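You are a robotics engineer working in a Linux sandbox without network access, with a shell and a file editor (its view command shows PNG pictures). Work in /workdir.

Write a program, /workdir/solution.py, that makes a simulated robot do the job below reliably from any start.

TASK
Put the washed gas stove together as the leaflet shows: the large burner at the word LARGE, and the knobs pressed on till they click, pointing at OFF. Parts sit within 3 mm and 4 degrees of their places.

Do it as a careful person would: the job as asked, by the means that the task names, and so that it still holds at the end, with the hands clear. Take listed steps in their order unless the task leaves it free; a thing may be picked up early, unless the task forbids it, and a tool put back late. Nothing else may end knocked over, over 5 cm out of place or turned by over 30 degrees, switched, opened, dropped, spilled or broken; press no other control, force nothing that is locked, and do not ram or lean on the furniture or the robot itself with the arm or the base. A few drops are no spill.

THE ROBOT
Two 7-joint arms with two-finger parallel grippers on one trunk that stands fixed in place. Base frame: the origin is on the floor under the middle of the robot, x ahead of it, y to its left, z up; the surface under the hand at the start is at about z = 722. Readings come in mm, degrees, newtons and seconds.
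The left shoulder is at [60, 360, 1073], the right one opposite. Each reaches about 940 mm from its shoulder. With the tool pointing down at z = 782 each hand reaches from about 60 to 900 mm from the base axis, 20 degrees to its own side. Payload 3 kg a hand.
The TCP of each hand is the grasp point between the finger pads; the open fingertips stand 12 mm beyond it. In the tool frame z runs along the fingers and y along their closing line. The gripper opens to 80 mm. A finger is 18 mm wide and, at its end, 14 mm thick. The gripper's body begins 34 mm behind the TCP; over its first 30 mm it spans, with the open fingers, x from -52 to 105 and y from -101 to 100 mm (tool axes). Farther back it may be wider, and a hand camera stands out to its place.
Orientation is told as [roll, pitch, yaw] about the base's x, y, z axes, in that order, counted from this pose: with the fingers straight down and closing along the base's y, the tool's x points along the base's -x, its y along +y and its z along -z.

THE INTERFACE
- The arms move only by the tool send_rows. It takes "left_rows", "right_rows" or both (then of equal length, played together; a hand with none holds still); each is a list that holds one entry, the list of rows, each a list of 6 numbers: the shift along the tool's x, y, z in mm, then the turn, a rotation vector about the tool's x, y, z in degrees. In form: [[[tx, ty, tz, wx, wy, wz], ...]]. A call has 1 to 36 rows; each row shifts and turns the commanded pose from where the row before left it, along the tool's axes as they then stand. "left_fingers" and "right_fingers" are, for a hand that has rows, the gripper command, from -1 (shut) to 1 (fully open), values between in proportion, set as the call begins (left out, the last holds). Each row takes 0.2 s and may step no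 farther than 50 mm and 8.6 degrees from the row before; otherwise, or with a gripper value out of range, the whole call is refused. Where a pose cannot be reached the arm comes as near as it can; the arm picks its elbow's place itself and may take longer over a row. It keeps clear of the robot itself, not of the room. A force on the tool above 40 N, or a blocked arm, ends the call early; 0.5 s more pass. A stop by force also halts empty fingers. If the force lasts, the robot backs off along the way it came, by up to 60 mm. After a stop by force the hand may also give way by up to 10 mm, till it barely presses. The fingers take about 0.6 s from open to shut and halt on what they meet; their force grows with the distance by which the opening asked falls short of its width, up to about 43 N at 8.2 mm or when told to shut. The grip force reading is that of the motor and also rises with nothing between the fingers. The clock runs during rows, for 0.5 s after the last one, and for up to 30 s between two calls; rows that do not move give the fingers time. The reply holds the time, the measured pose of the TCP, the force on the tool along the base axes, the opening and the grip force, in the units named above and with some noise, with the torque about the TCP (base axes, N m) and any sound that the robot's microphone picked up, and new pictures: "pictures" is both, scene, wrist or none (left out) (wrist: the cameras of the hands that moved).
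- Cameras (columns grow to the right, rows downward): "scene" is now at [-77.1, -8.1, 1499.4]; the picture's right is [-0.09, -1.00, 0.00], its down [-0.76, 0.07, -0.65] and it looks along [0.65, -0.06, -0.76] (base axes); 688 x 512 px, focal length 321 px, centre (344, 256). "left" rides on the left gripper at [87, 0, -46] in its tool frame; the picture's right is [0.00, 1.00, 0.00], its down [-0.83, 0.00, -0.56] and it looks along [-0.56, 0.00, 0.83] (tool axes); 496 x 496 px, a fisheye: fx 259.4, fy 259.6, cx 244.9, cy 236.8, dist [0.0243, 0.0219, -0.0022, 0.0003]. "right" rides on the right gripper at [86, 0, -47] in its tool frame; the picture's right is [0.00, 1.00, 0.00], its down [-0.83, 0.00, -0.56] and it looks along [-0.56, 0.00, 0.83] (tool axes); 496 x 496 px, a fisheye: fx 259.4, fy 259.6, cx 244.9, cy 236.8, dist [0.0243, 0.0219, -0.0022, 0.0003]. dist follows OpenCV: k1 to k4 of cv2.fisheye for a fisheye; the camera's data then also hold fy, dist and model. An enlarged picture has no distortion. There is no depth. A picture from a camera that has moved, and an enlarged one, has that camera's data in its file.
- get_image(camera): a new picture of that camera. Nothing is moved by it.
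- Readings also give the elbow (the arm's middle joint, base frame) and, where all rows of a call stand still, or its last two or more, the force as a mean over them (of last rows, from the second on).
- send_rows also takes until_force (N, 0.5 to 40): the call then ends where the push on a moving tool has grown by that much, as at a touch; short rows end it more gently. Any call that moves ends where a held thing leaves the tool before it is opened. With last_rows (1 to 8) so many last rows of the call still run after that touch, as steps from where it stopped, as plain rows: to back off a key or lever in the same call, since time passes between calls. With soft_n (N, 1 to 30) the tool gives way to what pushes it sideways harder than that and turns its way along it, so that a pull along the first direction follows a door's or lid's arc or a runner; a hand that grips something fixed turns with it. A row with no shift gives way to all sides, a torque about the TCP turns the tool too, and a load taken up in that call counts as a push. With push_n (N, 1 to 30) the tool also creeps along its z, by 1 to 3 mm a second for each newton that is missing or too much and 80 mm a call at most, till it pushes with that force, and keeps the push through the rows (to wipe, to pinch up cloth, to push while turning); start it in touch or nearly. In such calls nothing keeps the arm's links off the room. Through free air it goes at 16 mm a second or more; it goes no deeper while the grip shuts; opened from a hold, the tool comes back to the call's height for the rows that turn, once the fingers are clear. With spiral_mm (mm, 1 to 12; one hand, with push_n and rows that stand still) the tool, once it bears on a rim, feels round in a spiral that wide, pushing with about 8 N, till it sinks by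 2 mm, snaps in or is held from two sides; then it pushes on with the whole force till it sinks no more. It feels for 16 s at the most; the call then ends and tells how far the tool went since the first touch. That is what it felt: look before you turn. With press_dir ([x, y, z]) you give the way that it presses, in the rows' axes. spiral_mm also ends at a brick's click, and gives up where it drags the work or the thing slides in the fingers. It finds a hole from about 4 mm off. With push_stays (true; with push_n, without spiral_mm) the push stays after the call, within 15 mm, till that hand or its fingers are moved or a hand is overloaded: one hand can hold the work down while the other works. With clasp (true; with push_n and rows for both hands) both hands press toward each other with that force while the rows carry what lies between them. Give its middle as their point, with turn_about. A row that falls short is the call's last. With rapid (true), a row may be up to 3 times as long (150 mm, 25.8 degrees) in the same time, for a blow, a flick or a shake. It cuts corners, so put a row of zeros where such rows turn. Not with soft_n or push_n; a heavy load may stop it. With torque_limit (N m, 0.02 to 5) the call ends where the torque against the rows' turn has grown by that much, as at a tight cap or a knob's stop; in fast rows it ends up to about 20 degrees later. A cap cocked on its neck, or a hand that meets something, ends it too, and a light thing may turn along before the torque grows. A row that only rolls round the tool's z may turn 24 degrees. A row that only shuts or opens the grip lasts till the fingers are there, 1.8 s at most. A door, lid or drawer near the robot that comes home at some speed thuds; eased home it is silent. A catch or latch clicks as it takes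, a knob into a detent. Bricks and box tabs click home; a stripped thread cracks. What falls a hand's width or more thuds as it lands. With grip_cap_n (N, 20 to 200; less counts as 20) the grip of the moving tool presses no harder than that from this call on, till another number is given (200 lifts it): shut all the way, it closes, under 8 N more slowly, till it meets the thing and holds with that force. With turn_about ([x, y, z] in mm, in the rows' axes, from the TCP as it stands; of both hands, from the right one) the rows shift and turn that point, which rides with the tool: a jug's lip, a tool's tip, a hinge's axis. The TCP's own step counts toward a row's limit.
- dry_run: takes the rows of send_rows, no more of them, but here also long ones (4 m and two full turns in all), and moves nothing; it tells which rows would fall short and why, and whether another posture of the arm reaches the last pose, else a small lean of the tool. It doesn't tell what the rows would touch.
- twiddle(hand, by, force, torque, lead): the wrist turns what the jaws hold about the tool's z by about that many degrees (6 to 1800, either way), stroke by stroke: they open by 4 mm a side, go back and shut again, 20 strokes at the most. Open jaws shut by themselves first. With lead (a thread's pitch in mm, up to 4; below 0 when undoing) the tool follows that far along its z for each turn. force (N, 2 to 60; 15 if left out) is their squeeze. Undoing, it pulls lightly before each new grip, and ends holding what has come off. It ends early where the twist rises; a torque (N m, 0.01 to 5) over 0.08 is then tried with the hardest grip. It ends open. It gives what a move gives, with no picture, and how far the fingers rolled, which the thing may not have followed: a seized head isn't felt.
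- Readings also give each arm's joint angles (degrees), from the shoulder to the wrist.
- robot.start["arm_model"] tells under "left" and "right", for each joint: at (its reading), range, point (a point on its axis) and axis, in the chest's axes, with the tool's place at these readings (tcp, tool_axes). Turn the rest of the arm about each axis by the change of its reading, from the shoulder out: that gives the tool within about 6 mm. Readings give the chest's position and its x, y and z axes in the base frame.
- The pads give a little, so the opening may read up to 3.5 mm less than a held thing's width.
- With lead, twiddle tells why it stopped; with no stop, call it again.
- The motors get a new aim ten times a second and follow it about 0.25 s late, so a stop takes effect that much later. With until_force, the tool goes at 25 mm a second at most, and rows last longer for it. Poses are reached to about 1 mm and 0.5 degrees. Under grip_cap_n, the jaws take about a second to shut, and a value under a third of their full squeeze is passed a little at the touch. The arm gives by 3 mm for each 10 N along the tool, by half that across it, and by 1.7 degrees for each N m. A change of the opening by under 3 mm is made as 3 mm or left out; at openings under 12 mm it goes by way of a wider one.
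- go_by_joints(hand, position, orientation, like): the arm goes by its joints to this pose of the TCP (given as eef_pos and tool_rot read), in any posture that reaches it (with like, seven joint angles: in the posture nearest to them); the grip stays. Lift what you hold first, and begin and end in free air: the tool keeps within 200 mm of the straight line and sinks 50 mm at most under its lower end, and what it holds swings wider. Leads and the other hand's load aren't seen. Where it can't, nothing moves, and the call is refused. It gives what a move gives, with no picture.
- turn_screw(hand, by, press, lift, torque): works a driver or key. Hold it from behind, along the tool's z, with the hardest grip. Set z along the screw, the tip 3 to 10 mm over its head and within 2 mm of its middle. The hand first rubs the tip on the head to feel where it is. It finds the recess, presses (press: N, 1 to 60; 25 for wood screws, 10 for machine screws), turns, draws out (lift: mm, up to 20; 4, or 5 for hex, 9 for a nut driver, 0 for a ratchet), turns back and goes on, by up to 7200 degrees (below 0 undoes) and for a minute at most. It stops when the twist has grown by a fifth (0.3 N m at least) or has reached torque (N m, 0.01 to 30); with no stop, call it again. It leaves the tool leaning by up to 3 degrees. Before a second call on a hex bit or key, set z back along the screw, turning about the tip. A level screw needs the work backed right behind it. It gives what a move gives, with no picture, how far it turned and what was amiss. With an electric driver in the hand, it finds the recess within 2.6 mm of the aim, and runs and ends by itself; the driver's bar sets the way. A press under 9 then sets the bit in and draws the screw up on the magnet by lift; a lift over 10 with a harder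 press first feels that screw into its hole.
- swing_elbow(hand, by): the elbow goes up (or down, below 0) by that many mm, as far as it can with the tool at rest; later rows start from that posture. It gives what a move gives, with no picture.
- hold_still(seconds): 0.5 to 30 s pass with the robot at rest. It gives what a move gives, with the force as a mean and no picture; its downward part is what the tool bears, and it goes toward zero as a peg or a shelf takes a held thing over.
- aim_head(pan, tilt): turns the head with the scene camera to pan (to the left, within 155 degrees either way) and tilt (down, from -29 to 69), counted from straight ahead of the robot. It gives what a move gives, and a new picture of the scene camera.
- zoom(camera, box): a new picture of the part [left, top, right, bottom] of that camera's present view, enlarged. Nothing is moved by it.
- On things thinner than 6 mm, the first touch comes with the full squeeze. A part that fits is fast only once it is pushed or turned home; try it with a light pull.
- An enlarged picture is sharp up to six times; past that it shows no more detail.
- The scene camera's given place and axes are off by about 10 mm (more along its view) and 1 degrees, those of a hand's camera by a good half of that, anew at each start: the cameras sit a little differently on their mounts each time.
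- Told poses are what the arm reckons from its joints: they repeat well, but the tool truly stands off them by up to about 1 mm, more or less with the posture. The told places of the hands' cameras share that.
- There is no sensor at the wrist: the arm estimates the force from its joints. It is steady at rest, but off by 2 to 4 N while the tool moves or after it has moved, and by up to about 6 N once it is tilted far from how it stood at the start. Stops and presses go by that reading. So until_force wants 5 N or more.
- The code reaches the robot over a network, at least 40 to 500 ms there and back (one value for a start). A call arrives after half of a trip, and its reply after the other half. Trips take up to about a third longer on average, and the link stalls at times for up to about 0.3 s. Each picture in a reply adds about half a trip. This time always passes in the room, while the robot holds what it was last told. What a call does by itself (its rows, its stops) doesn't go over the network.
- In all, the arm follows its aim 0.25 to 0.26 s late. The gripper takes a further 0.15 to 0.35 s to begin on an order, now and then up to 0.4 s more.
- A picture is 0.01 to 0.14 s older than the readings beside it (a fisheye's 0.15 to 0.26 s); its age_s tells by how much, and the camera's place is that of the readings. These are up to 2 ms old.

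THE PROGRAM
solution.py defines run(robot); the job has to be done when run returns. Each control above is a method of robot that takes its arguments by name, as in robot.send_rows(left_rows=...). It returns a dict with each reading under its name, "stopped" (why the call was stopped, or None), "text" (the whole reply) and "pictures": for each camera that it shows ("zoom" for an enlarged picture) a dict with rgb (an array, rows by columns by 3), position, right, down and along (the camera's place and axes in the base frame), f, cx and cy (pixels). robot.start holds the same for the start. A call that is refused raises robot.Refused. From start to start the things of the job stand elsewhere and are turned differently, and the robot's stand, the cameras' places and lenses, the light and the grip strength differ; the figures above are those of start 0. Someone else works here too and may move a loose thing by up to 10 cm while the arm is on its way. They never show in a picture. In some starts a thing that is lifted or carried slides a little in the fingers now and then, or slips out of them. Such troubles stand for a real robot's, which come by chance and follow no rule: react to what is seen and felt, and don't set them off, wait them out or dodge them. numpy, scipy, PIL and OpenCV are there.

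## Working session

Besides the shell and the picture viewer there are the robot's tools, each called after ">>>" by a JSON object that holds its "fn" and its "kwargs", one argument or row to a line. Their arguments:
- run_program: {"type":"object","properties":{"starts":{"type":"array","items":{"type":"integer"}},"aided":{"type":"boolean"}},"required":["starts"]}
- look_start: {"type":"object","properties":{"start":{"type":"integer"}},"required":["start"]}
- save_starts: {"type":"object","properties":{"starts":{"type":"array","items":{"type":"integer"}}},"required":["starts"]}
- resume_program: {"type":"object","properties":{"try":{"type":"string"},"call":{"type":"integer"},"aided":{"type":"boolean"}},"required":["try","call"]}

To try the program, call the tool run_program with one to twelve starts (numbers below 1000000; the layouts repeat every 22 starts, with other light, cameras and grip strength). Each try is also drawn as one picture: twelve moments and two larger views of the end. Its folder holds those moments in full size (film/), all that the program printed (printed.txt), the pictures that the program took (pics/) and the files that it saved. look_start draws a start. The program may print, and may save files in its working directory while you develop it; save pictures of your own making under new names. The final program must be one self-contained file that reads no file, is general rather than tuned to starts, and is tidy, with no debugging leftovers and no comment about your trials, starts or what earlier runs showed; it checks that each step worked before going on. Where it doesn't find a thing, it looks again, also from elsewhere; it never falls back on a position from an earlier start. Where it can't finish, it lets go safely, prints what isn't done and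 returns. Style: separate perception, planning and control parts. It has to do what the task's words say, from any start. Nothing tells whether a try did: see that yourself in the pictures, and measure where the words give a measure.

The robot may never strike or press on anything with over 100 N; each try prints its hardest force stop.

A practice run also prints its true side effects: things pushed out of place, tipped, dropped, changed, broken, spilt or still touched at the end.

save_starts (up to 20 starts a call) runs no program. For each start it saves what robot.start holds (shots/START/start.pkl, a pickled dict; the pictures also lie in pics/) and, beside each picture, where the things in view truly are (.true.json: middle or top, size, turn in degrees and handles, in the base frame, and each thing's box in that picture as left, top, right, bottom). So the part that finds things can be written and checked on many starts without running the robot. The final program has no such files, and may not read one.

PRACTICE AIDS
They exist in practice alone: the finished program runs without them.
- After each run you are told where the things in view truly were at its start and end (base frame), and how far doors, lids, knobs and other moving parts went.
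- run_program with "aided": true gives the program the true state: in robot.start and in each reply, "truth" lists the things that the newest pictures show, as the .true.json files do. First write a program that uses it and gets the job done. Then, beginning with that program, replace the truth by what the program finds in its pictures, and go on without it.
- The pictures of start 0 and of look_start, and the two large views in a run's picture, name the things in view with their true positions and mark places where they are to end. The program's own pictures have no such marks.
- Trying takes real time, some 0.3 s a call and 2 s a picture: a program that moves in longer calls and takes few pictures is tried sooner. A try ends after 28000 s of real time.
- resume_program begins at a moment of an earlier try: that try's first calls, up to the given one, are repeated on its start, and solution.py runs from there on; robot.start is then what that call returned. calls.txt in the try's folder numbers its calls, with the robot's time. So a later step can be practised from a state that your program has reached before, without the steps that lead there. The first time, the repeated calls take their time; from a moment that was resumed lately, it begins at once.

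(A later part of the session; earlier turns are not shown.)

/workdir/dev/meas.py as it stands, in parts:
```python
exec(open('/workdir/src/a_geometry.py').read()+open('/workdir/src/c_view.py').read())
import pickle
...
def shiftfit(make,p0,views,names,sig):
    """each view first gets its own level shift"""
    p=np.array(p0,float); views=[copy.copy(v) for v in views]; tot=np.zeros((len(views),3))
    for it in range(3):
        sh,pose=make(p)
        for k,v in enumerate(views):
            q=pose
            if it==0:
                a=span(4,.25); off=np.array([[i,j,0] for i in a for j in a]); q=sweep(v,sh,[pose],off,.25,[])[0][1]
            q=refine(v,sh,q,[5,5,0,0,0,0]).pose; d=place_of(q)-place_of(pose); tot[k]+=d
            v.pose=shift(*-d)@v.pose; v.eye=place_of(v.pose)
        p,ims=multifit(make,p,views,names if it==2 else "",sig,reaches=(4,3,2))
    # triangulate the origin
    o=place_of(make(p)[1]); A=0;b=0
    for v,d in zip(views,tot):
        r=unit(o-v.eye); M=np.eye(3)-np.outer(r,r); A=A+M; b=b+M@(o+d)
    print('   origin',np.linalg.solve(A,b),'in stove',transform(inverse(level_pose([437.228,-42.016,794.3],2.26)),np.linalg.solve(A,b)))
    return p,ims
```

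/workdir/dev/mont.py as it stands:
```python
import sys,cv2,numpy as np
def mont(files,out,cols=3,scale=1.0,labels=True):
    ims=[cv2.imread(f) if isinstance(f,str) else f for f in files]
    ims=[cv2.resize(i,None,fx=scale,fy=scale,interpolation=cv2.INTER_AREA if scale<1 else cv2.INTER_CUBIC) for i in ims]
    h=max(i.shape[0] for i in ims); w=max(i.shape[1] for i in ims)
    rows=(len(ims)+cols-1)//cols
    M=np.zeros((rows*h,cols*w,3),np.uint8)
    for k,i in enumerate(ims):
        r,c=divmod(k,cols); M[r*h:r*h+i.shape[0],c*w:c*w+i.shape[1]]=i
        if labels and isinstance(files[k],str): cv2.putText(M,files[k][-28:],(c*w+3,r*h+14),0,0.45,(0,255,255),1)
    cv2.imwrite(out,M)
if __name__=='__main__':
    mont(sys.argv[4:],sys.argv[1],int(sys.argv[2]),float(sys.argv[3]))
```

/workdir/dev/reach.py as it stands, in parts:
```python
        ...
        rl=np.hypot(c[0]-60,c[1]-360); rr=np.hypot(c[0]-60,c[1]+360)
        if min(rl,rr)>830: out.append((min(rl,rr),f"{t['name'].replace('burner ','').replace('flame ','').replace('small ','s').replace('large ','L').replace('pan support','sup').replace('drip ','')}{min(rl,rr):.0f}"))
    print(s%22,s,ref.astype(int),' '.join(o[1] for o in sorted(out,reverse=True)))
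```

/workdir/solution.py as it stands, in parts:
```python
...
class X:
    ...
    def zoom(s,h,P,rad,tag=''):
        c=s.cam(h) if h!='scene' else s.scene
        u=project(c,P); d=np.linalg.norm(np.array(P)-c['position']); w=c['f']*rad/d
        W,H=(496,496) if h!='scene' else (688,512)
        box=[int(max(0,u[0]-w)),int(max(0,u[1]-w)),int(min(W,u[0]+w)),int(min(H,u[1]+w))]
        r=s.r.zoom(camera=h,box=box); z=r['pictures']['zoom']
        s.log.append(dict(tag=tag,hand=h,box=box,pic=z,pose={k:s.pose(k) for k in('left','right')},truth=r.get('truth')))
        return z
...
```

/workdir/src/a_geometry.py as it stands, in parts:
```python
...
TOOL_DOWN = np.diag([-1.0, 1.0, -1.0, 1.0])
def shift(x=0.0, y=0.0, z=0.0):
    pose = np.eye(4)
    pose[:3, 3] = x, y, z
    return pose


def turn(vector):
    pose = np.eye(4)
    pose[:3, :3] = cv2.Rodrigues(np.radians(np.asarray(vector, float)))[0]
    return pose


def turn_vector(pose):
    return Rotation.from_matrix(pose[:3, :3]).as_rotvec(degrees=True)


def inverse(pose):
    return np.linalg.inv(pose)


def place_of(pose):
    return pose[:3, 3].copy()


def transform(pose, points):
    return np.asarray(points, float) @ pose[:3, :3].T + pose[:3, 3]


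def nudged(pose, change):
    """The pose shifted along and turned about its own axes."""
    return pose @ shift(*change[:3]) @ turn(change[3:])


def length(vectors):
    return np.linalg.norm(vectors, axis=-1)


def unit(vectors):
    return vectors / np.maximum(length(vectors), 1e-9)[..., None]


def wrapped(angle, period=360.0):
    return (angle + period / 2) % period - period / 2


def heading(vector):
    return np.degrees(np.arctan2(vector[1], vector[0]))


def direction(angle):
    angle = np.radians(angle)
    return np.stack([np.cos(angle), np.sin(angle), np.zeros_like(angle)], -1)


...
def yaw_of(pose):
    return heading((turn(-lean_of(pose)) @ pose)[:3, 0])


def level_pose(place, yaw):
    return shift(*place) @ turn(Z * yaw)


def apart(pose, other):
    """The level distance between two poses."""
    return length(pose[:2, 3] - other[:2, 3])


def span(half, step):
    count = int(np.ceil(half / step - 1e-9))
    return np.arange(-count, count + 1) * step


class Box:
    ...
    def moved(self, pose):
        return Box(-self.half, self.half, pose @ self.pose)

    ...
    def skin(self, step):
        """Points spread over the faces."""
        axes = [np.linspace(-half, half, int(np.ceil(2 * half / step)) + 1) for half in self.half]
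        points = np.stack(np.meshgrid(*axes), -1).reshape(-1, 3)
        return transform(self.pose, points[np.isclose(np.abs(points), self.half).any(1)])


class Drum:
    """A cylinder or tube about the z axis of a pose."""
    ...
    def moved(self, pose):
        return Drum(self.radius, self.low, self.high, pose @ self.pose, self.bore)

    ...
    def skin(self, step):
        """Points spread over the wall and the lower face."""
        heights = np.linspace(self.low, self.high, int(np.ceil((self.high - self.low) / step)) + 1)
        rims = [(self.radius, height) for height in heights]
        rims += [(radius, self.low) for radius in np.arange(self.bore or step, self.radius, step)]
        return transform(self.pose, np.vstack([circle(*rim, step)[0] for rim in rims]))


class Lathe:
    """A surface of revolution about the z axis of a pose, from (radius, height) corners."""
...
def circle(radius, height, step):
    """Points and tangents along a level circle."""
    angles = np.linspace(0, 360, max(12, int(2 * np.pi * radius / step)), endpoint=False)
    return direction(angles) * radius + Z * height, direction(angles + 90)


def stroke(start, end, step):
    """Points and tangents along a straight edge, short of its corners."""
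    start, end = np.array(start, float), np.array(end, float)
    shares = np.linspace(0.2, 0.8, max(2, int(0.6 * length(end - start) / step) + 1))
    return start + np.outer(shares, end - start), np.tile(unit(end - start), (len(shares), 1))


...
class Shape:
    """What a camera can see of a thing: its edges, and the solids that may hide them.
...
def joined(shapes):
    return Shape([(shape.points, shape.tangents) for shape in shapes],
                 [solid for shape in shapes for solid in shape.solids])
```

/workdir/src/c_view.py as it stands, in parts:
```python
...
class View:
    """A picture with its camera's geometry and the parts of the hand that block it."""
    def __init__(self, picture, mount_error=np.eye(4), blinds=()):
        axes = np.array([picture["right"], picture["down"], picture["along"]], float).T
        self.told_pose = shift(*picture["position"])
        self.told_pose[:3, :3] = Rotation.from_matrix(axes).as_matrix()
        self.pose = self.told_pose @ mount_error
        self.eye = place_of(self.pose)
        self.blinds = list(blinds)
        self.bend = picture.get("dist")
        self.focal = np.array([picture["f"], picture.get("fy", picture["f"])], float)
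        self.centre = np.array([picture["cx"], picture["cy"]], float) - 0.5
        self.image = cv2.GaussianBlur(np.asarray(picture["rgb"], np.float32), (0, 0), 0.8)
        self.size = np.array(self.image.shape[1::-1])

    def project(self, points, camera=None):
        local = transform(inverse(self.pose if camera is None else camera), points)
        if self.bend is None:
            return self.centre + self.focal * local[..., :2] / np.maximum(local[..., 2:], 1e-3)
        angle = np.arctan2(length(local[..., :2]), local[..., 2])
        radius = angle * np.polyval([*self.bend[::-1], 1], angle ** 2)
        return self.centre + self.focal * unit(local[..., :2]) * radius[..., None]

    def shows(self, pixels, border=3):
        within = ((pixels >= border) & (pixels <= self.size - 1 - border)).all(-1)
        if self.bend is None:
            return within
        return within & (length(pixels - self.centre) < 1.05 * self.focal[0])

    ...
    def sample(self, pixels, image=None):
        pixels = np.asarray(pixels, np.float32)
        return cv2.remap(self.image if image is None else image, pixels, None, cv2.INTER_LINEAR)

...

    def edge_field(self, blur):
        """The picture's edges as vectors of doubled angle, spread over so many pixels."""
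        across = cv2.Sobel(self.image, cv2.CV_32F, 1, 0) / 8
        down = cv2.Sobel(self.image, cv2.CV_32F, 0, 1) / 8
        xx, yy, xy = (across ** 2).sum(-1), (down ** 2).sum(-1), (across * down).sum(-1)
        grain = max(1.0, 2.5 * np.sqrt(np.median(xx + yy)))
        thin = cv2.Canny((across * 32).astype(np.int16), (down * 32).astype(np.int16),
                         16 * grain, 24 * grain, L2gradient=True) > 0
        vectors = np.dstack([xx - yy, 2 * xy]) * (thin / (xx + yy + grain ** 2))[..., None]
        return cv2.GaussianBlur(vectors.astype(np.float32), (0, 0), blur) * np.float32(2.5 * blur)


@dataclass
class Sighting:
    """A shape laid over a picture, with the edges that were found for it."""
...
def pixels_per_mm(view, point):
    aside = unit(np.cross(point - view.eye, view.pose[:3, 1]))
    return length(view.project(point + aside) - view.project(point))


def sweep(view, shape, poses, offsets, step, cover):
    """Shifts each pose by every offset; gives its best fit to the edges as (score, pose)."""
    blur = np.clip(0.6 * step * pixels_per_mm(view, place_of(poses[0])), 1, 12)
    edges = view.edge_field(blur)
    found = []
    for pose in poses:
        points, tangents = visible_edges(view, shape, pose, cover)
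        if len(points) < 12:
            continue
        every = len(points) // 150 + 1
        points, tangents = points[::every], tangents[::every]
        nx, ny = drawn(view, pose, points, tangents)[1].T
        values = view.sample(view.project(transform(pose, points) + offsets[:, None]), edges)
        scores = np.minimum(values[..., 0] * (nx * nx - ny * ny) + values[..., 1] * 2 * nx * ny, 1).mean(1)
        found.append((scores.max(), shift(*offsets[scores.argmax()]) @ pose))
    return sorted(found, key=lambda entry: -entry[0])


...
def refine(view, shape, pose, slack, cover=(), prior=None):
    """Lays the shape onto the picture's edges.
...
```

View /workdir/dev/m0.png

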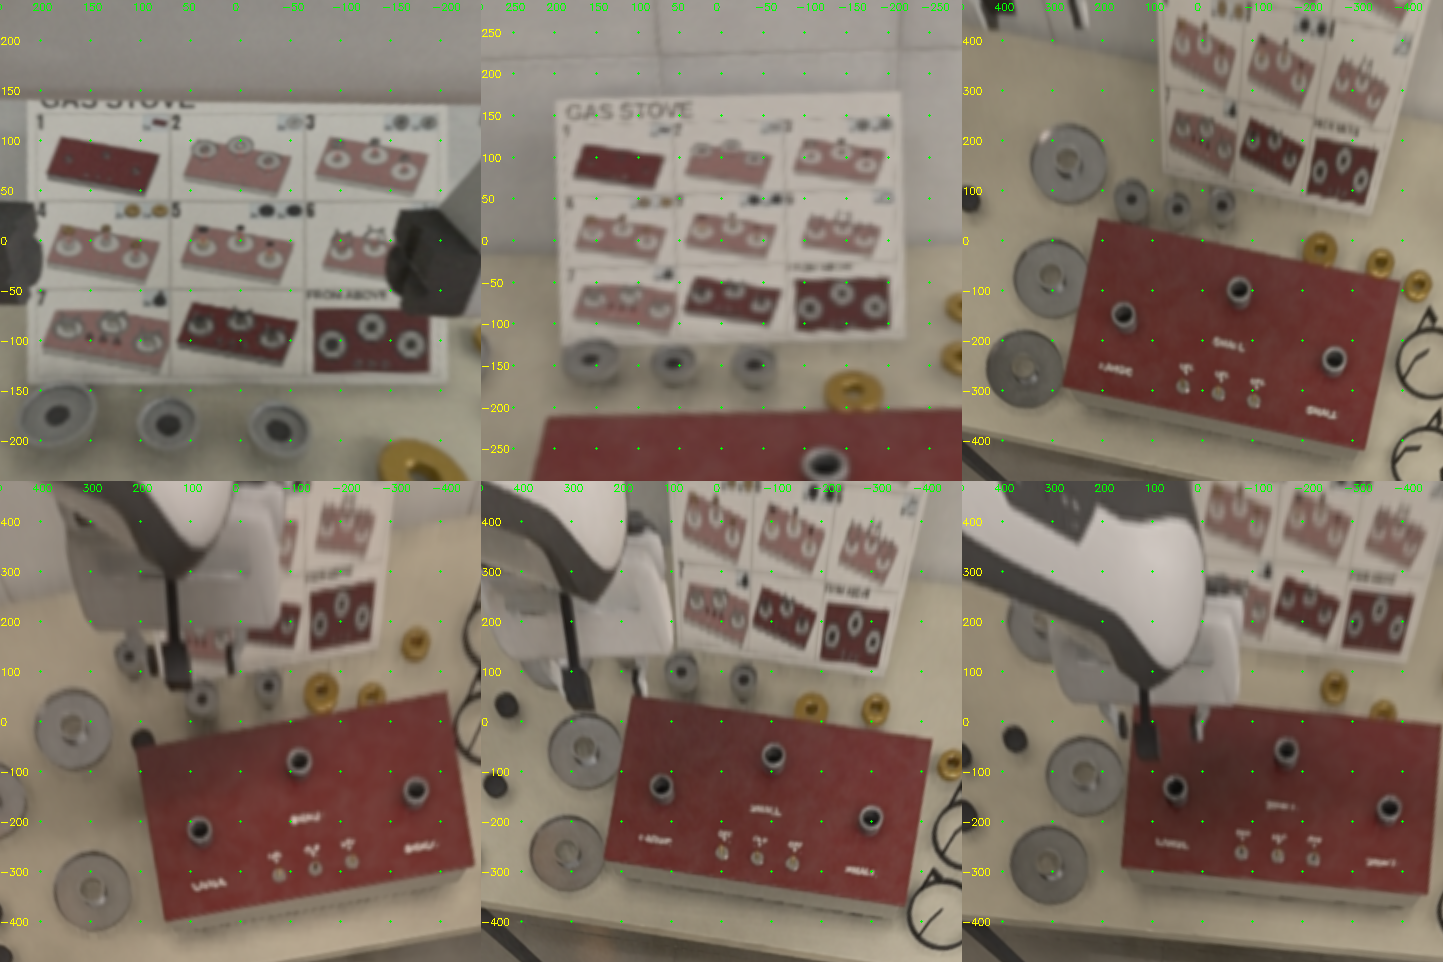

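```bash
cd /workdir/src; cat > b_models.py <<'E'
# ======================================================================================
# Models of the parts, the stove and the hands
# ======================================================================================


def round_shape(profile, rims, black=False):
    """A turned thing; rims are the corners of its profile that show as edges."""
    edges = [circle(*profile[rim], np.clip(profile[rim][0] / 9, 0.8, 6)) for rim in rims]
    return Shape(edges, [Lathe(profile)], black)


def polygon_edges(corners, step):
    return [stroke(corners[index - 1], corner, step) for index, corner in enumerate(corners)]


@dataclass(eq=False)
class Kind:
    """A sort of part. Its frame lies in the middle of its foot, with z up."""
    name: str
    shape: Shape
    radius: float
    height: float
    circles: list           # (radius, height) of the circles by which it is spotted
    colours: list           # (colour, radius, height) of circles on its upper faces
    grip_width: float
    grip_floor: float       # height of the fingertips in the grip
    seat_height: float      # height of its foot over the stove top once it is in place
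    engagement: float       # length of the last stretch down, along which it is guided
    symmetry: float = 0.0   # the turn after which it is the same again; 0 if it is round
    solids: list = None

    def __post_init__(self):
        self.solids = self.solids or [Drum(self.radius, 0, self.height)]
        self.skin = np.vstack([solid.skin(10) for solid in self.solids])


def drip_pan():
    profile = [(72.6, 0), (76.5, 9), (74.5, 9), (72.5, 3), (27, 3), (27, 14), (21.6, 14), (21.6, 1.2),
               (22.8, 0), (72.6, 0)]
    solids = [Drum(76.5, 0, 9, bore=72.5), Drum(73, 0, 3), Drum(27, 0, 14)]
    return Kind("drip pan", round_shape(profile, range(1, 8)), 76.5, 14, [(75.5, 9), (21.6, 15)],
                [("steel", 50, 3)], grip_width=53, grip_floor=4.5, seat_height=0, engagement=16,
                solids=solids)


def burner_base(size, radius):
    profile = [(0, 0), (15, 0), (15, 14), (radius - 5, 14), (radius, 21), (radius, 33), (radius - 4.05, 33),
               (radius - 5.05, 32), (radius - 5.05, 27), (11, 27.2), (0, 27.2)]
    return Kind(f"{size} burner base", round_shape(profile, range(4, 10)), radius, 33,
                [(radius, 33), (radius - 5, 33), (11, 27)], [("black", 6, 27), ("steel", 16, 27)],
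                grip_width=2 * radius, grip_floor=19, seat_height=2, engagement=14)


def flame_ring(size, radius):
    profile = [(12.5, 0), (radius - 5.7, 0), (radius - 5.7, 5), (radius, 5), (radius, 15.1),
               (radius - 1.9, 17), (13.5, 17), (12.5, 16), (12.5, 0)]
    return Kind(f"{size} flame ring", round_shape(profile, range(3, 9)), radius, 17,
                [(radius, 15), (12.5, 15)], [("brass", 19, 17)],
                grip_width=2 * radius, grip_floor=6, seat_height=30, engagement=5)


def burner_cap(size, radius):
    profile = [(0, 0), (11.7, 0), (11.7, 8), (radius, 8), (radius, 15.1), (radius - 4, 16.5), (0, 16.5)]
    return Kind(f"{size} burner cap", round_shape(profile, (3, 4)), radius, 16.5, [(radius, 15)],
                [("black", radius - 5, 16)], grip_width=2 * radius, grip_floor=7, seat_height=39,
                engagement=8)


def pan_support():
    ring = round_shape([(70, 0), (70, 9), (63.4, 9), (63.4, 0), (70, 0)], range(4))
    prongs = [Box(low, high, turn(Z * angle)) for angle in (0, 90, 180, 270)
              for low, high in (((38.4, -2.3, 46.5), (68.3, 2.3, 62)), ((61.8, -2.3, 8), (68.3, 2.3, 48)))]
    edges = [stroke(*ends, 4) for prong in prongs for ends in prong.edges() if length(ends[1] - ends[0]) > 8]
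    shape = Shape([(ring.points, ring.tangents), *edges], [*ring.solids, *prongs], black=True)
    return Kind("pan support", shape, 70, 62, [(70, 5), (63.4, 5)], [("black", 66.7, 8)], grip_width=5,
                grip_floor=45, seat_height=3, engagement=6, symmetry=90,
                solids=[Drum(70, 0, 9, bore=63.4), *prongs])


def stove_knob():
    """The knob's white mark points along x."""
    body = round_shape([(0, 0), (19, 0), (19, 7), (16.9, 15), (0, 15)], (1, 3))
    mark = polygon_edges([(2.2, -1.7, 29.3), (15.9, -1.7, 29.3), (15.9, 1.7, 29.3), (2.2, 1.7, 29.3)], 0.6)
    ridges = [stroke((-17, side, 28.6), (17, side, 28.6), 2) for side in (-5.8, 5.8)]
    shape = Shape([(body.points, body.tangents), *mark, *ridges],
                  [*body.solids, Box((-16.8, -5.8, 15), (16.8, 5.8, 28.6))])
    return Kind("knob", shape, 19, 29, [(17.5, 13)], [("black", 12, 15)], grip_width=12, grip_floor=16,
                seat_height=2, engagement=14, symmetry=360)


PAN, SUPPORT, KNOB = drip_pan(), pan_support(), stove_knob()
BASES = burner_base("large", 34), burner_base("small", 27)
RINGS = flame_ring("large", 34), flame_ring("small", 27)
CAPS = burner_cap("large", 30), burner_cap("small", 23)

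# The stove's frame lies in the middle of its top; x leads from the knobs to their OFF marks.
STOVE_HEIGHT = 72.0
STOVE_HALF = np.array([154.0, 279.0])
STOVE_BODY = [Box((*-STOVE_HALF, -STOVE_HEIGHT), (*STOVE_HALF, 0)), Box((150, -250, -55), (185, -215, -25))]
BURNERS = [shift(-20, 190), shift(65, 0), shift(-20, -190)]
BURNER_WORDS = [burner @ shift(-86.5) for burner in BURNERS]
SPINDLES = [shift(-112, 65), shift(-112, 0), shift(-112, -65)]
SOCKET = round_shape([(21, 0), (21, 15), (20, 16), (16.9, 16), (15.7, 14.8), (15.7, 0.3), (0, 0.3)], range(5))
SPINDLE = joined([round_shape([(12, 0), (11, 2), (3, 2), (3, 15), (2, 16), (0, 16)], (1, 3)),
                  Shape(polygon_edges([(21.6, 0, 0.4), (28.4, 3.3, 0.4), (28.4, -3.3, 0.4)], 0.5), [])])
STOVE_FITTINGS = joined([SOCKET.moved(pose) for pose in BURNERS] + [SPINDLE.moved(pose) for pose in SPINDLES])
STOVE_CORNERS = [(*(STOVE_HALF * signs), 0) for signs in ((1, 1), (1, -1), (-1, -1), (-1, 1))]
STOVE = joined([STOVE_FITTINGS, Shape(polygon_edges(STOVE_CORNERS, 1.5), [])])
ROUGH_TABLE_HEIGHT = 722.0

LEAFLET_LEAN = 30.0
LEAFLET = Box((0, -215, -40), (315, 215, 0))

SHOULDERS = {"left": np.array([60.0, 360.0, 1073.0]), "right": np.array([60.0, -360.0, 1073.0])}
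SIDES = {"left": 1, "right": -1}
FULL_OPENING = 80.0
FINGERTIP = 12.0
HAND_BODY = [Box((-18, -102, -110), (18, 102, -34)), Box((-53, -17, -83), (-18, 17, -45)),
             Box((-14, -14, -14), (14, 14, 14), shift(92, 0, -65) @ turn(-34 * Y))]


def finger_boxes(opening):
    gap = opening / 2
    return [Box((-half, side * (gap + inner), back), (half, side * (gap + outer), front))
            for side in (-1, 1)
            for half, inner, outer, back, front in ((9, 0, 14, -6, FINGERTIP), (10, 8, 20, -15, -6),
                                                    (11, 12, 26, -34, -15))]


@dataclass(eq=False)
class Part:
    kind: Kind
    pose: np.ndarray = None     # None while its place isn't known


@dataclass(eq=False)
class Seat:
    """A place on the stove for one part, with the thing that guides the part there."""
    kind: Kind
    name: str
    local: np.ndarray           # the part's pose in the stove's frame
    guide: Shape
    guide_local: np.ndarray
    below: "Seat" = None        # the seat that has to be filled first
    part: Part = None


def leaflet_steps(large_burner):
    """The seats of each step of the leaflet."""
    names = "left", "middle", "right"
    steps, below = [], [None] * 3
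    for sizes in ((PAN, PAN), BASES, RINGS, CAPS, (SUPPORT, SUPPORT)):
        step = []
        for index, burner in enumerate(BURNERS):
            kind = sizes[index != large_burner]
            local = burner @ level_pose(Z * kind.seat_height, 45 if kind is SUPPORT else 0)
            if sizes in (RINGS, CAPS):
                guide = below[index].kind.shape, below[index].local
            else:
                guide = PAN.shape if kind is SUPPORT else SOCKET, burner
            step.append(Seat(kind, f"{names[index]} burner", local, *guide, below[index]))
        steps.append(step)
        below = step
    steps.append([Seat(KNOB, f"{name} spindle", spindle @ shift(z=KNOB.seat_height), SPINDLE, spindle)
                  for name, spindle in zip(names, SPINDLES)])
    return steps


@dataclass
class World:
    """What is known of the things on the table."""
    stove: np.ndarray = None
    leaflet: Box = None
    parts: list = field(default_factory=list)
    seats: list = field(default_factory=list)
    extent: np.ndarray = None   # an outline within which there is table

    @property
    def table(self):
        return self.stove[2, 3] - STOVE_HEIGHT

    def loose_parts(self):
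        return [part for part in self.parts if all(seat.part is not part for seat in self.seats)]

    def furniture(self):
        return [box.moved(self.stove) for box in STOVE_BODY] + ([self.leaflet] if self.leaflet else [])

    def others(self, part):
        return [other for other in self.parts if other is not part and other.pose is not None]

    def obstacles(self, part=None):
        """Everything on the table but the given part."""
        fittings = [Drum(21, 0, 16, self.stove @ pose) for pose in BURNERS]
        fittings += [Drum(12, 0, 16, self.stove @ pose) for pose in SPINDLES]
        parts = [solid.moved(other.pose) for other in self.others(part) for solid in other.kind.solids]
        return self.furniture() + fittings + parts

    def cover(self, pose, part=None):
        """What may hide something at the pose from a camera."""
        near = [other for other in self.others(part) if apart(other.pose, pose) < other.kind.radius + 110]
        return self.furniture() + [solid.moved(other.pose) for other in near
                                   for solid in other.kind.shape.solids]


E
python3 - <<'E'
s=open('c_view.py').read()
a=s.index('    def edge_field(self, blur):'); b=s.index('@dataclass\nclass Sighting')
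s=s[:a]+'''
def plane_grid(pose, half_x, half_y, step):
    """Points on the x-y plane of a pose, in rows of equal y."""
    xs, ys = np.meshgrid(span(half_x, step), span(half_y, step))
    return transform(pose, np.stack([xs, ys, np.zeros_like(xs)], -1))


def edge_field(image, blur):
    """An image's edges as vectors of doubled angle, spread over so many pixels."""
    across, down = cv2.Sobel(image, cv2.CV_32F, 1, 0) / 8, cv2.Sobel(image, cv2.CV_32F, 0, 1) / 8
    xx, yy, xy = (across ** 2).sum(-1), (down ** 2).sum(-1), (across * down).sum(-1)
    grain = max(1.5, 2.5 * np.sqrt(np.median(xx + yy)))
    thin = cv2.Canny((across * 32).astype(np.int16), (down * 32).astype(np.int16),
                     16 * grain, 24 * grain, L2gradient=True) > 0
    vectors = np.dstack([xx - yy, 2 * xy]) * (thin / (xx + yy + grain ** 2))[..., None]
    return cv2.GaussianBlur(vectors.astype(np.float32), (0, 0), blur) * np.float32(2.5 * blur)


'''+s[b:]
s=s.replace('edges = view.edge_field(blur)','edges = edge_field(view.image, blur)')
s=s.replace('''        self.pose = self.told_pose @ mount_error
        self.eye = place_of(self.pose)
''','''        self.pose = self.told_pose @ mount_error
''').replace('''    def project(self, points, camera=None):''','''    @property
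    def eye(self):
        return self.pose[:3, 3]

    def project(self, points, camera=None):''')
s+='''def lattice(axes, halves, steps):
    """All offsets along the axes, up to half a range either way."""
    spans = [span(half, step) for half, step in zip(halves, steps)]
    return np.stack(np.meshgrid(*spans), -1).reshape(-1, len(spans)) @ np.array(axes)


def locate(view, shape, guesses, scope, slack, cover=(), depth=0.0, plane=(X, Y)):
    """Finds a shape near one of the guessed poses.

    It is sought within scope along the plane's axes, and within depth along the line of sight.
    """
    middle = place_of(guesses[0])
    axes = [*plane, unit(middle - view.eye)]
    finest = 1.5 / pixels_per_mm(view, middle)
    stretch = 0.7 * length(middle - view.eye) / length(shape.points - shape.points.mean(0)).max()
    stretch = max(stretch, 1.5)
    step = max(scope / 10, finest)
    while True:
        offsets = lattice(axes, (scope, scope, depth), (step, step, step * stretch))
        found = sweep(view, shape, guesses, offsets, step, cover)[:3]
        if not found:
            return Sighting(view, guesses[0])
        guesses = [pose for _, pose in found]
        if step <= finest:
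            return max((refine(view, shape, pose, slack, cover) for pose in guesses),
                       key=lambda sighting: sighting.agreement)
        scope, depth = min(scope, 3 * step), min(depth, step * stretch)
        step = max(step / 3, finest)


'''
open('c_view.py','w').write(s)
E
sed -i 's/v.pose=shift(\*-d)@v.pose; v.eye=place_of(v.pose)/v.pose=shift(*-d)@v.pose/' ../dev/meas.py
cat > d_scene.py <<'E'
def redness(colours):
    red, green, blue = np.moveaxis(colours, -1, 0)
    return (red - green - np.abs(green - blue)) / (red + green + 20)


def spot_stove(view):
    """The rough pose of the stove from its red top, or None."""
    step = 4.0
    grid = plane_grid(shift(600, 0, ROUGH_TABLE_HEIGHT + STOVE_HEIGHT), 550, 900, step)
    red = (redness(view.sample(view.project(grid))) > 0.12).astype(np.uint8)
    red = cv2.morphologyEx(red, cv2.MORPH_OPEN, np.ones((5, 5), np.uint8))
    count, labels, stats, _ = cv2.connectedComponentsWithStats(red)
    if count < 2:
        return None
    top = grid[labels == 1 + stats[1:, cv2.CC_STAT_AREA].argmax()]
    middle, sides, angle = cv2.minAreaRect(top[:, :2].astype(np.float32))
    if np.abs(np.sort(sides) / (2 * STOVE_HALF) - 1).max() > 0.2:
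        return None
    return level_pose((*middle, top[0, 2]), wrapped(angle + 90 * (sides[0] > sides[1]), 180))


def adjust(sightings, stove):
    """The stove's pose and each camera's error on its mount that explain all sightings of the stove.

    Each arm may stand a little off its told poses.
    """
    def unpack(values):
        pose = nudged(stove, [*values[:3], 0, 0, values[3]])
        return pose, dict(zip(sightings, values[4:].reshape(-1, 9)))

    def misfit(values):
        pose, errors = unpack(values)
        terms = [values[:4] / [100, 100, 15, 10]]
        for hand, error in errors.items():
            terms.append(error / [6, 6, 8, 0.6, 0.6, 0.6, 0.4, 0.4, 0.2])
            for seen in sightings[hand]:
                camera = shift(*error[6:]) @ nudged(seen.view.told_pose, error[:6])
                points = transform(pose, seen.points)
                off = ((seen.view.project(points, camera) - seen.pixels) * seen.normals).sum(1)
                terms.append(off / pixels_per_mm(seen.view, points.mean(0)) / (0.08 * np.sqrt(len(off))))
        return np.concatenate(terms)

    pose, errors = unpack(least_squares(misfit, np.zeros(4 + 9 * len(sightings)), method="lm").x)
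    return pose, {hand: nudged(np.eye(4), error[:6]) for hand, error in errors.items()}


def likeness(first, second):
    first, second = first - first.mean(), second - second.mean()
    return (first * second).sum() / max(np.sqrt((first ** 2).sum() * (second ** 2).sum()), 1e-9)


def find_large_burner(view, stove):
    """The burner whose word is unlike the two that read SMALL, or None if the words aren't clear."""
    words = []
    for word in BURNER_WORDS:
        pixels = view.project(plane_grid(stove @ word, 14, 38, 0.5))
        if not view.shows(pixels).all():
            return None
        green = view.sample(pixels)[..., 1]
        words.append(cv2.GaussianBlur(green, (0, 0), 1.5) - cv2.GaussianBlur(green, (0, 0), 5))
    alike = [cv2.matchTemplate(words[odd - 1], words[odd - 2][8:-8, 8:-8], cv2.TM_CCOEFF_NORMED).max()
             for odd in range(3)]
    _, second, best = np.sort(alike)
    return int(np.argmax(alike)) if best > 0.7 and best - second > 0.15 else None


def find_leaflet(views, stove):
    """The leaning sheet behind the stove: the plane on which two views agree about its red pictures."""
    def sheet(distance, yaw):
        return stove @ level_pose((distance, 0, -STOVE_HEIGHT), yaw) @ turn(Y * (LEAFLET_LEAN - 90))

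    def prints(pose):
        grid = plane_grid(pose @ shift(100), 90, 450, 6)
        return [view.sample(view.project(grid), red) for view, red in zip(views, reds)]

    reds = [cv2.GaussianBlur(np.clip(redness(view.image) - 0.04, 0, 0.1), (0, 0), 1.5) for view in views]
    planes = [sheet(distance, yaw) for distance in range(220, 500, 5) for yaw in span(16, 2)]
    pose = max(planes, key=lambda plane: likeness(*prints(plane)))
    if likeness(*prints(pose)) < 0.5:
        return None
    printed = np.minimum(np.max(prints(pose), axis=0).mean(1), 0.01)
    filling = np.convolve(printed, np.ones(65), "same")
    middle = span(450, 6)[filling > 0.995 * filling.max()].mean()
    return LEAFLET.moved(pose @ shift(y=middle))


E
cat > e_plan.py <<'E'
# ======================================================================================
# Planning
# ======================================================================================

UPPER_ARM, FOREARM, WRIST_OFFSET, WRIST_TO_TCP = 326.6, 392.8, 88.0, 207.0
UPRIGHT_REACH = 760.0
HAND_SKIN = np.vstack([solid.skin(12) for solid in (*HAND_BODY, Drum(46, -160, -106, bore=40))])
HAND_SKIN = HAND_SKIN[(HAND_SKIN[:, 2] > -72) | (length(HAND_SKIN[:, :2]) > 45)]


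def tool_pose(place, yaw, pitch=0.0):
    """A pose of the tool pointing down; the pitch swings its fingers toward its camera's side."""
    return level_pose(place, yaw) @ turn(Y * pitch) @ TOOL_DOWN


def raised(pose, by):
    return shift(z=by) @ pose


def at_height(pose, height):
    return raised(pose, height - pose[2, 3])


def bearing(hand, place):
    return heading(place - SHOULDERS[hand])


def twist(hand, pose):
    """How far the last joint stands from the middle of its range."""
    return wrapped(yaw_of(pose @ TOOL_DOWN) - bearing(hand, place_of(pose)) + 45 * SIDES[hand])


def wrist_of(hand, pose):
    flange = transform(pose, -WRIST_TO_TCP * Z)
    inward = SHOULDERS[hand] - flange
    return flange + WRIST_OFFSET * unit(inward - (inward @ pose[:3, 2]) * pose[:3, 2])


def spare_reach(hand, pose):
    """By how much the arm falls short of being stretched; below 0 if it can't take the pose."""
    stretch = length(wrist_of(hand, pose) - SHOULDERS[hand])
    if abs(twist(hand, pose)) > 150 or stretch < 190:
        return -np.inf
    return UPPER_ARM + FOREARM - stretch


def between(hand, start, end, shares):
    """Poses along a straight move that turns the way the last joint allows."""
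    def values(pose):
        yaw = twist(hand, pose) + bearing(hand, place_of(pose)) - 45 * SIDES[hand]
        return np.r_[place_of(pose), yaw, turn_vector(turn(-Z * yaw) @ pose @ TOOL_DOWN)]

    first, last = values(start), values(end)
    mixes = first + np.outer(shares, last - first)
    return [level_pose(mix[:3], mix[3]) @ turn(mix[4:]) @ TOOL_DOWN for mix in mixes]


def swing(hand, start, end):
    """The angle through which the tool turns on a straight move."""
    poses = between(hand, start, end, np.linspace(0, 1, 5))
    return sum(length(turn_vector(inverse(one) @ two)) for one, two in zip(poses, poses[1:]))


def viewpoint(hand, mount, target, yaw, pitch, distance, slant):
    """A pose in reach whose camera sees the target from a distance, slanted from the vertical."""
    pose = tool_pose(np.zeros(3), yaw, pitch)
    eye = target + distance * transform(turn(Z * yaw) @ turn(-Y * slant), Z)
    pose = shift(*eye - place_of(pose @ mount)) @ pose
    excess = twist(hand, pose) - np.clip(twist(hand, pose), -140, 140)
    if abs(excess) > 3:
        return viewpoint(hand, mount, target, yaw - excess, pitch, distance, slant)
    outward = direction(bearing(hand, place_of(pose)))
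    options = (shift(*outward * by) @ pose for by in sorted(span(600, 10), key=abs))
    return next((option for option in options if 25 < spare_reach(hand, option) < 480), pose)


E
cat > g_control.py <<'E'
# ======================================================================================
# Control
# ======================================================================================

STILL = [0.0] * 6


class Setback(Exception):
    """A step didn't work out; another attempt may."""


class Arm:
    """Moves one arm and takes pictures with its camera."""

    def __init__(self, robot, hand):
        self.robot, self.hand = robot, hand
        self.reply = robot.start
        self.load = None
        self.mount_error = np.eye(4)
        self.told_mount = inverse(self.pose) @ View(robot.start["pictures"][hand]).told_pose
        self.lens = View(robot.start["pictures"][hand])

    def reading(self, name):
        return np.array(self.reply[f"{self.hand}_{name}"], float)

    @property
    def pose(self):
        pose = shift(*self.reading("eef_pos"))
        pose[:3, :3] = Rotation.from_euler("xyz", self.reading("tool_rot"), degrees=True).as_matrix()
        return pose @ TOOL_DOWN

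    @property
    def opening(self):
        return float(self.reading("opening"))

    @property
    def mount(self):
        return self.told_mount @ self.mount_error

    def rows_through(self, poses):
        steps = [inverse(one) @ two for one, two in zip([self.pose, *poses], poses)]
        return [[float(value) for value in (*place_of(step), *turn_vector(step))] for step in steps]

    def send(self, rows, opening=None, **options):
        """Plays the rows; tells whether they ran to their end."""
        if opening is not None:
            options[f"{self.hand}_fingers"] = float(np.clip(2 * opening / FULL_OPENING - 1, -1, 1))
        for first in range(0, len(rows), 36):
            self.reply = self.robot.send_rows(**{f"{self.hand}_rows": [rows[first:first + 36]]}, **options)
            if self.reply["stopped"]:
                return False
        return True

    def eased(self, start, end, pace):
        """A pose for each row of a straight move that starts and ends gently."""
        rows = max(length(place_of(end) - place_of(start)) / pace, swing(self.hand, start, end) / 8)
        strides = np.array([0.4, *[1.0] * int(np.ceil(max(rows - 0.9, 0))), 0.4, 0.1])
        return between(self.hand, start, end, np.cumsum(strides) / strides.sum())

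    def move(self, *waypoints, opening=None, pace=45.0):
        """Moves through free air."""
        legs = zip([self.pose, *waypoints], waypoints)
        poses = [pose for start, end in legs for pose in self.eased(start, end, pace)]
        if not self.send(self.rows_through(poses) + [STILL], opening):
            raise Setback(f"the {self.hand} arm was stopped: {self.reply['stopped']}")
        miss = inverse(waypoints[-1]) @ self.pose
        if length(place_of(miss)) > 6 or length(turn_vector(miss)) > 4:
            raise Setback(f"the {self.hand} arm fell short of its aim")

    def feel(self, target, force, pace):
        """Moves slowly till it arrives or meets that force; tells whether it arrived."""
        count = int(np.ceil(length(place_of(target) - place_of(self.pose)) / pace + 1e-6))
        poses = between(self.hand, self.pose, target, np.arange(1, count + 1) / count)
        return self.send(self.rows_through(poses), until_force=force)

    def set_fingers(self, opening):
        self.send([STILL, STILL], opening)

    def can_follow(self, waypoints):
        poses = []
        for start, end in zip([self.pose, *waypoints], waypoints):
            count = int(swing(self.hand, start, end) // 45) + 1
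            poses += between(self.hand, start, end, np.arange(1, count + 1) / count)
        reply = self.robot.dry_run(**{f"{self.hand}_rows": [self.rows_through(poses)[:36]]})
        return "fall short" not in reply["text"]

    def view_of(self, picture):
        view = View(picture, self.mount_error)
        tool = view.told_pose @ inverse(self.told_mount)
        boxes = HAND_BODY[:1] + finger_boxes(self.opening)
        view.blinds = [Box(-box.half - 0.8, box.half + 0.8, tool @ box.pose) for box in boxes]
        return view

    def look(self):
        return self.view_of(self.robot.get_image(camera=self.hand)["pictures"][self.hand])

    def look_at(self, points):
        """An enlarged picture that holds the points."""
        pixels = self.lens.project(points, self.pose @ self.mount)
        low = np.clip(pixels.min(0) - 14, 0, self.lens.size - 40)
        high = np.clip(pixels.max(0) + 14, low + 40, self.lens.size)
        box = [int(value) for value in (*low, *high)]
        return self.view_of(self.robot.zoom(camera=self.hand, box=box)["pictures"]["zoom"])


E
cat > h_job.py <<'E'
# ======================================================================================
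# The job
# ======================================================================================

# Views of the stove's panel for calibration: the left hand's yaw, pitch, distance and slant.
CALIBRATION_VIEWS = [(0, 0, 250, 22), (40, -18, 190, 42), (-60, 22, 170, 5), (-130, -10, 200, 35),
                     (-185, 20, 180, 12)]
STOVE_SLACK = (20, 20, 20, 0, 0, 5)


class Job:
    def __init__(self, robot):
        self.robot = robot
        self.arms = {hand: Arm(robot, hand) for hand in SIDES}
        self.world = World()

    def park(self, arm):
        rest = tool_pose((330, 640 * SIDES[arm.hand], 1060), 0)
        if length(place_of(rest) - place_of(arm.pose)) > 20:
            arm.move(rest)

    def find_stove(self):
        pan, tilt = self.robot.start["head pan, tilt"]
        for aside, lower in ((0, 0), (-15, 5), (15, 5), (0, -10)):
            reply = self.robot.aim_head(pan=pan + aside, tilt=tilt + lower)
            self.world.stove = spot_stove(View(reply["pictures"]["scene"]))
            if self.world.stove is not None:
                return
        raise Setback("the stove wasn't found")

    def apply_adjustment(self, sightings):
        self.world.stove, errors = adjust(sightings, self.world.stove)
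        for hand, error in errors.items():
            self.arms[hand].mount_error = error
            for seen in sightings[hand]:
                seen.view.pose = seen.view.told_pose @ error

    def calibrate(self, arm, sightings):
        """Finds how the arm's camera sits on its mount, and with it the stove's exact pose."""
        world, side = self.world, SIDES[arm.hand]
        middle = transform(world.stove, (-40, 0, 0))
        arm.move(viewpoint(arm.hand, arm.mount, middle, yaw_of(world.stove), 5, 330, 20), opening=FULL_OPENING)
        if not sightings:
            guesses = [world.stove @ turn(Z * yaw) for yaw in span(6, 1.5)]
            seen = locate(arm.look(), STOVE, guesses, 70, STOVE_SLACK, depth=30)
            if seen.agreement < 0.25:
                raise Setback("the stove isn't where the head saw it")
            world.stove = seen.pose
        words = arm.look_at(np.vstack([plane_grid(world.stove @ word, 20, 40, 20)[::4].reshape(-1, 3)
                                       for word in BURNER_WORDS]))
        own = sightings.setdefault(arm.hand, [])
        for yaw, pitch, distance, slant in CALIBRATION_VIEWS:
            panel = world.stove @ shift(-95)
            arm.move(viewpoint(arm.hand, arm.mount, place_of(panel), side * yaw, pitch, distance, slant))
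            view = arm.look_at(transform(panel, [(x, y, 0) for x in (-30, 15) for y in (-80, 80)]))
            shape = Shape.moved(STOVE_FITTINGS, shift(95))
            seen = locate(view, shape, [panel], 20, STOVE_SLACK, depth=20)
            if seen.agreement > 0.45:
                own.append(refine(view, STOVE_FITTINGS, seen.pose @ shift(95), STOVE_SLACK))
                self.apply_adjustment(sightings)
        if len(own) < 3:
            raise Setback(f"the {arm.hand} camera couldn't be calibrated")
        words.pose = words.told_pose @ arm.mount_error
        return words

    def overlook(self, arm, x, y):
        target = transform(self.world.stove, (x, y, -STOVE_HEIGHT))
        arm.move(viewpoint(arm.hand, arm.mount, target, yaw_of(self.world.stove), 10, 360, 15))
        return arm.look()


E
cat > ../dev/e5.py <<'E'
import pickle
def run(robot):
    job=Job(robot); out={}
    for a in job.arms.values(): job.park(a)
    job.find_stove(); print('rough',place_of(job.world.stove).round(1),round(yaw_of(job.world.stove),1))
    S={}; out['views']=[]; out['words']=[]
    for h,a in job.arms.items():
        w=job.calibrate(a,S); out['words'].append(w)
        print(h,[round(s.agreement,2) for s in S[h]],place_of(job.world.stove).round(1),round(yaw_of(job.world.stove),2),place_of(a.mount_error).round(1),turn_vector(a.mount_error).round(2),'large',find_large_burner(w,job.world.stove),a.reading('elbow'))
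        a.move(at_height(a.pose,1030))
        for x,y in((300,130),(330,440),(10,470)): out['views'].append(job.overlook(a,x,y*SIDES[h]))
        job.park(a)
    out['stove']=job.world.stove; out['S']=S; out['truth']=a.reply['truth']
    print('table',job.world.table,a.reply['truth'][0]['foot_top_z'][0],a.reply['t'])
    def enc(o):
        if isinstance(o,dict): return {k:enc(v) for k,v in o.items()}
        if isinstance(o,list): return [enc(v) for v in o]
        if type(o).__name__ in('View','Sighting','Box'): return {'__c':type(o).__name__,**enc({k:(v.astype(np.float16) if k=='image' else v) for k,v in o.__dict__.items()})}
        return o
    pickle.dump(enc(out),open('survey.pkl','wb'))
E
cd ..; cat src/*.py dev/e5.py > solution.py; python3 - <<'E'
exec(open('/workdir/solution.py').read())
import os
bad=0
for s in sorted(map(int,os.listdir('/workdir/shots'))):
    st=pickle.load(open(f'/workdir/shots/{s}/start.pkl','rb')); p=spot_stove(View(st['pictures']['scene']))
    if p is None: print(s,'none')
    elif s<22: print(s,place_of(p).round(),round(yaw_of(p)),end='; ')
E
```

```text
0 [544. -56. 794.] 3; 1 [ 633. -194.  794.] 10; 2 [462. 267. 794.] 13; 3 [514. -77. 794.] -6; 4 [542.  -8. 794.] -12; 5 [483. -29. 794.] -2; 6 [513.  -4. 794.] -1; 7 [547. 123. 794.] 1; 8 [467. -52. 794.] 2; 9 [558. -75. 794.] 10; 10 [465. 103. 794.] -2; 11 [508.  22. 794.] -6; 12 [522. -59. 794.] 8; 13 [458. 334. 794.] 0; 14 [582. -40. 794.] -9; 15 [582. -99. 794.] -5; 16 [492.  43. 794.] 8; 17 [499.  38. 794.] 9; 18 [458. -38. 794.] 1; 19 [ 513. -138.  794.] -9; 20 [517. 101. 794.] 7; 21 [519.  63. 794.] 2; 
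```

>>> {"fn": "run_program", "kwargs": {
  "starts": [0,13],
  "aided": true
}}

```text
start 0: the program ran to its end; ended at 87 s after 44 calls; force stops 0; side effects: none; picture: runs/012_start0/film.png
truly, at the start (base frame, mm): drip pan middle [380.0, 336.0, 729.0], turned -90.0 degrees; large burner base middle [799.0, 230.0, 738.0], turned -93.0 degrees; large flame ring middle [763.0, -74.0, 730.0], turned 156.0 degrees; large burner cap middle [529.0, 562.0, 730.0], turned 88.0 degrees; pan support middle [400.0, -453.0, 753.0], turned -147.0 degrees; drip pan middle [591.0, 419.0, 729.0], turned -179.0 degrees; small burner base middle [793.0, 132.0, 738.0], turned -97.0 degrees; small flame ring middle [824.0, -206.0, 730.0], turned -114.0 degrees; small burner cap middle [436.0, 478.0, 730.0], turned -20.0 degrees; pan support middle [611.0, -476.0, 753.0], turned -78.0 degrees; drip pan middle [814.0, 434.0, 729.0], turned 16.0 degrees; small burner base middle [792.0, 39.0, 738.0], turned -96.0 degrees; small flame ring middle [921.0, -224.0, 730.0], turned -14.0 degrees; small burner cap middle [626.0, 600.0, 730.0], turned -106.0 degrees; pan support middle [810.0, -479.0, 753.0], turned -154.0 degrees; stove knob middle [364.0, -636.0, 736.0], turned -96.0 degrees
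truly, at the end (base frame, mm): drip pan middle [380.0, 336.0, 729.0], turned -90.0 degrees; large burner base middle [799.0, 230.0, 738.0], turned -93.0 degrees; large flame ring middle [763.0, -74.0, 730.0], turned 156.0 degrees; large burner cap middle [529.0, 562.0, 730.0], turned 88.0 degrees; pan support middle [400.0, -453.0, 753.0], turned -147.0 degrees; drip pan middle [591.0, 419.0, 729.0], turned -179.0 degrees; small burner base middle [793.0, 132.0, 738.0], turned -97.0 degrees; small flame ring middle [824.0, -206.0, 730.0], turned -114.0 degrees; small burner cap middle [436.0, 478.0, 730.0], turned -20.0 degrees; pan support middle [611.0, -476.0, 753.0], turned -78.0 degrees; drip pan middle [814.0, 434.0, 729.0], turned 16.0 degrees; small burner base middle [792.0, 39.0, 738.0], turned -96.0 degrees; small flame ring middle [921.0, -224.0, 730.0], turned -14.0 degrees; small burner cap middle [626.0, 600.0, 730.0], turned -106.0 degrees; pan support middle [810.0, -479.0, 753.0], turned -154.0 degrees; stove knob middle [364.0, -636.0, 736.0], turned -96.0 degrees
rough [544.2 -56.1 794. ] 3.3
left [np.float64(0.97), np.float64(0.89), np.float64(0.98), np.float64(0.96), np.float64(0.99)] [517.4 -38.8 793.6] 2.5 [ 3.7  8.4 -2.4] [ 0.41 -0.66  0.14] large 0 [ 203.2  302.  1360.9]
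right [np.float64(0.97), np.float64(0.92), np.float64(1.0), np.float64(0.98), np.float64(0.98)] [517.6 -38.9 793.8] 2.44 [  5.6  -0.6 -10.6] [-0.24  0.3  -0.65] large 0 [ 158.8 -320.7 1382. ]
table 721.7744316974309 722.0 87.0

start 13: the program crashed; ended at 54 s after 29 calls; force stops 0; side effects: none; picture: runs/012_start13/film.png
truly, at the start (base frame, mm): drip pan middle [333.0, 744.0, 720.0], turned 26.0 degrees; large burner base middle [722.0, 585.0, 729.0], turned -92.0 degrees; large flame ring middle [743.0, 296.0, 721.0], turned -90.0 degrees; large burner cap middle [556.0, 964.0, 721.0], turned -152.0 degrees; pan support middle [333.0, -44.0, 744.0], turned 107.0 degrees; drip pan middle [551.0, 756.0, 720.0], turned -85.0 degrees; small burner base middle [712.0, 476.0, 729.0], turned 179.0 degrees; small flame ring middle [704.0, 127.0, 721.0], turned 159.0 degrees; small burner cap middle [316.0, 928.0, 721.0], turned 148.0 degrees; pan support middle [571.0, -54.0, 744.0], turned 49.0 degrees; drip pan middle [745.0, 792.0, 720.0], turned 176.0 degrees; small burner base middle [730.0, 387.0, 729.0], turned 79.0 degrees; small flame ring middle [841.0, 64.0, 721.0], turned -12.0 degrees; small burner cap middle [430.0, 905.0, 721.0], turned -81.0 degrees; pan support middle [789.0, -116.0, 744.0], turned 27.0 degrees; stove knob middle [430.0, -179.0, 727.0], turned 4.0 degrees
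truly, at the end (base frame, mm): drip pan middle [333.0, 744.0, 720.0], turned 26.0 degrees; large burner base middle [722.0, 585.0, 729.0], turned -92.0 degrees; large flame ring middle [743.0, 296.0, 721.0], turned -90.0 degrees; large burner cap middle [556.0, 964.0, 721.0], turned -152.0 degrees; pan support middle [333.0, -44.0, 744.0], turned 107.0 degrees; drip pan middle [551.0, 756.0, 720.0], turned -85.0 degrees; small burner base middle [712.0, 476.0, 729.0], turned 179.0 degrees; small flame ring middle [704.0, 127.0, 721.0], turned 159.0 degrees; small burner cap middle [316.0, 928.0, 721.0], turned 148.0 degrees; pan support middle [571.0, -54.0, 744.0], turned 49.0 degrees; drip pan middle [745.0, 792.0, 720.0], turned 176.0 degrees; small burner base middle [730.0, 387.0, 729.0], turned 79.0 degrees; small flame ring middle [841.0, 64.0, 721.0], turned -12.0 degrees; small burner cap middle [430.0, 905.0, 721.0], turned -81.0 degrees; pan support middle [789.0, -116.0, 744.0], turned 27.0 degrees; stove knob middle [430.0, -179.0, 727.0], turned 4.0 degrees
rough [458. 334. 794.] 0.0
left [np.float64(0.97), np.float64(0.97), np.float64(0.98), np.float64(0.95), np.float64(0.93)] [478.3 351.1 785.4] -0.0 [ 0.4 -1.4  7.6] [0.24 0.37 0.19] large 0 [ 101.9  369.9 1397. ]
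Traceback (most recent call last):
  File "solution.py", line 974, in run
    w=job.calibrate(a,S); out['words'].append(w)
  File "solution.py", line 949, in calibrate
    arm.move(viewpoint(arm.hand, arm.mount, place_of(panel), side * yaw, pitch, distance, slant))
    ~~~~~~~~^^^^^^^^^^^^^^^^^^^^^^^^^^^^^^^^^^^^^^^^^^^^^^^^^^^^^^^^^^^^^^^^^^^^^^^^^^^^^^^^^^^^^
  File "solution.py", line 858, in move
    raise Setback(f"the {self.hand} arm fell short of its aim")
<run_path>.Setback: the right arm fell short of its aim
```

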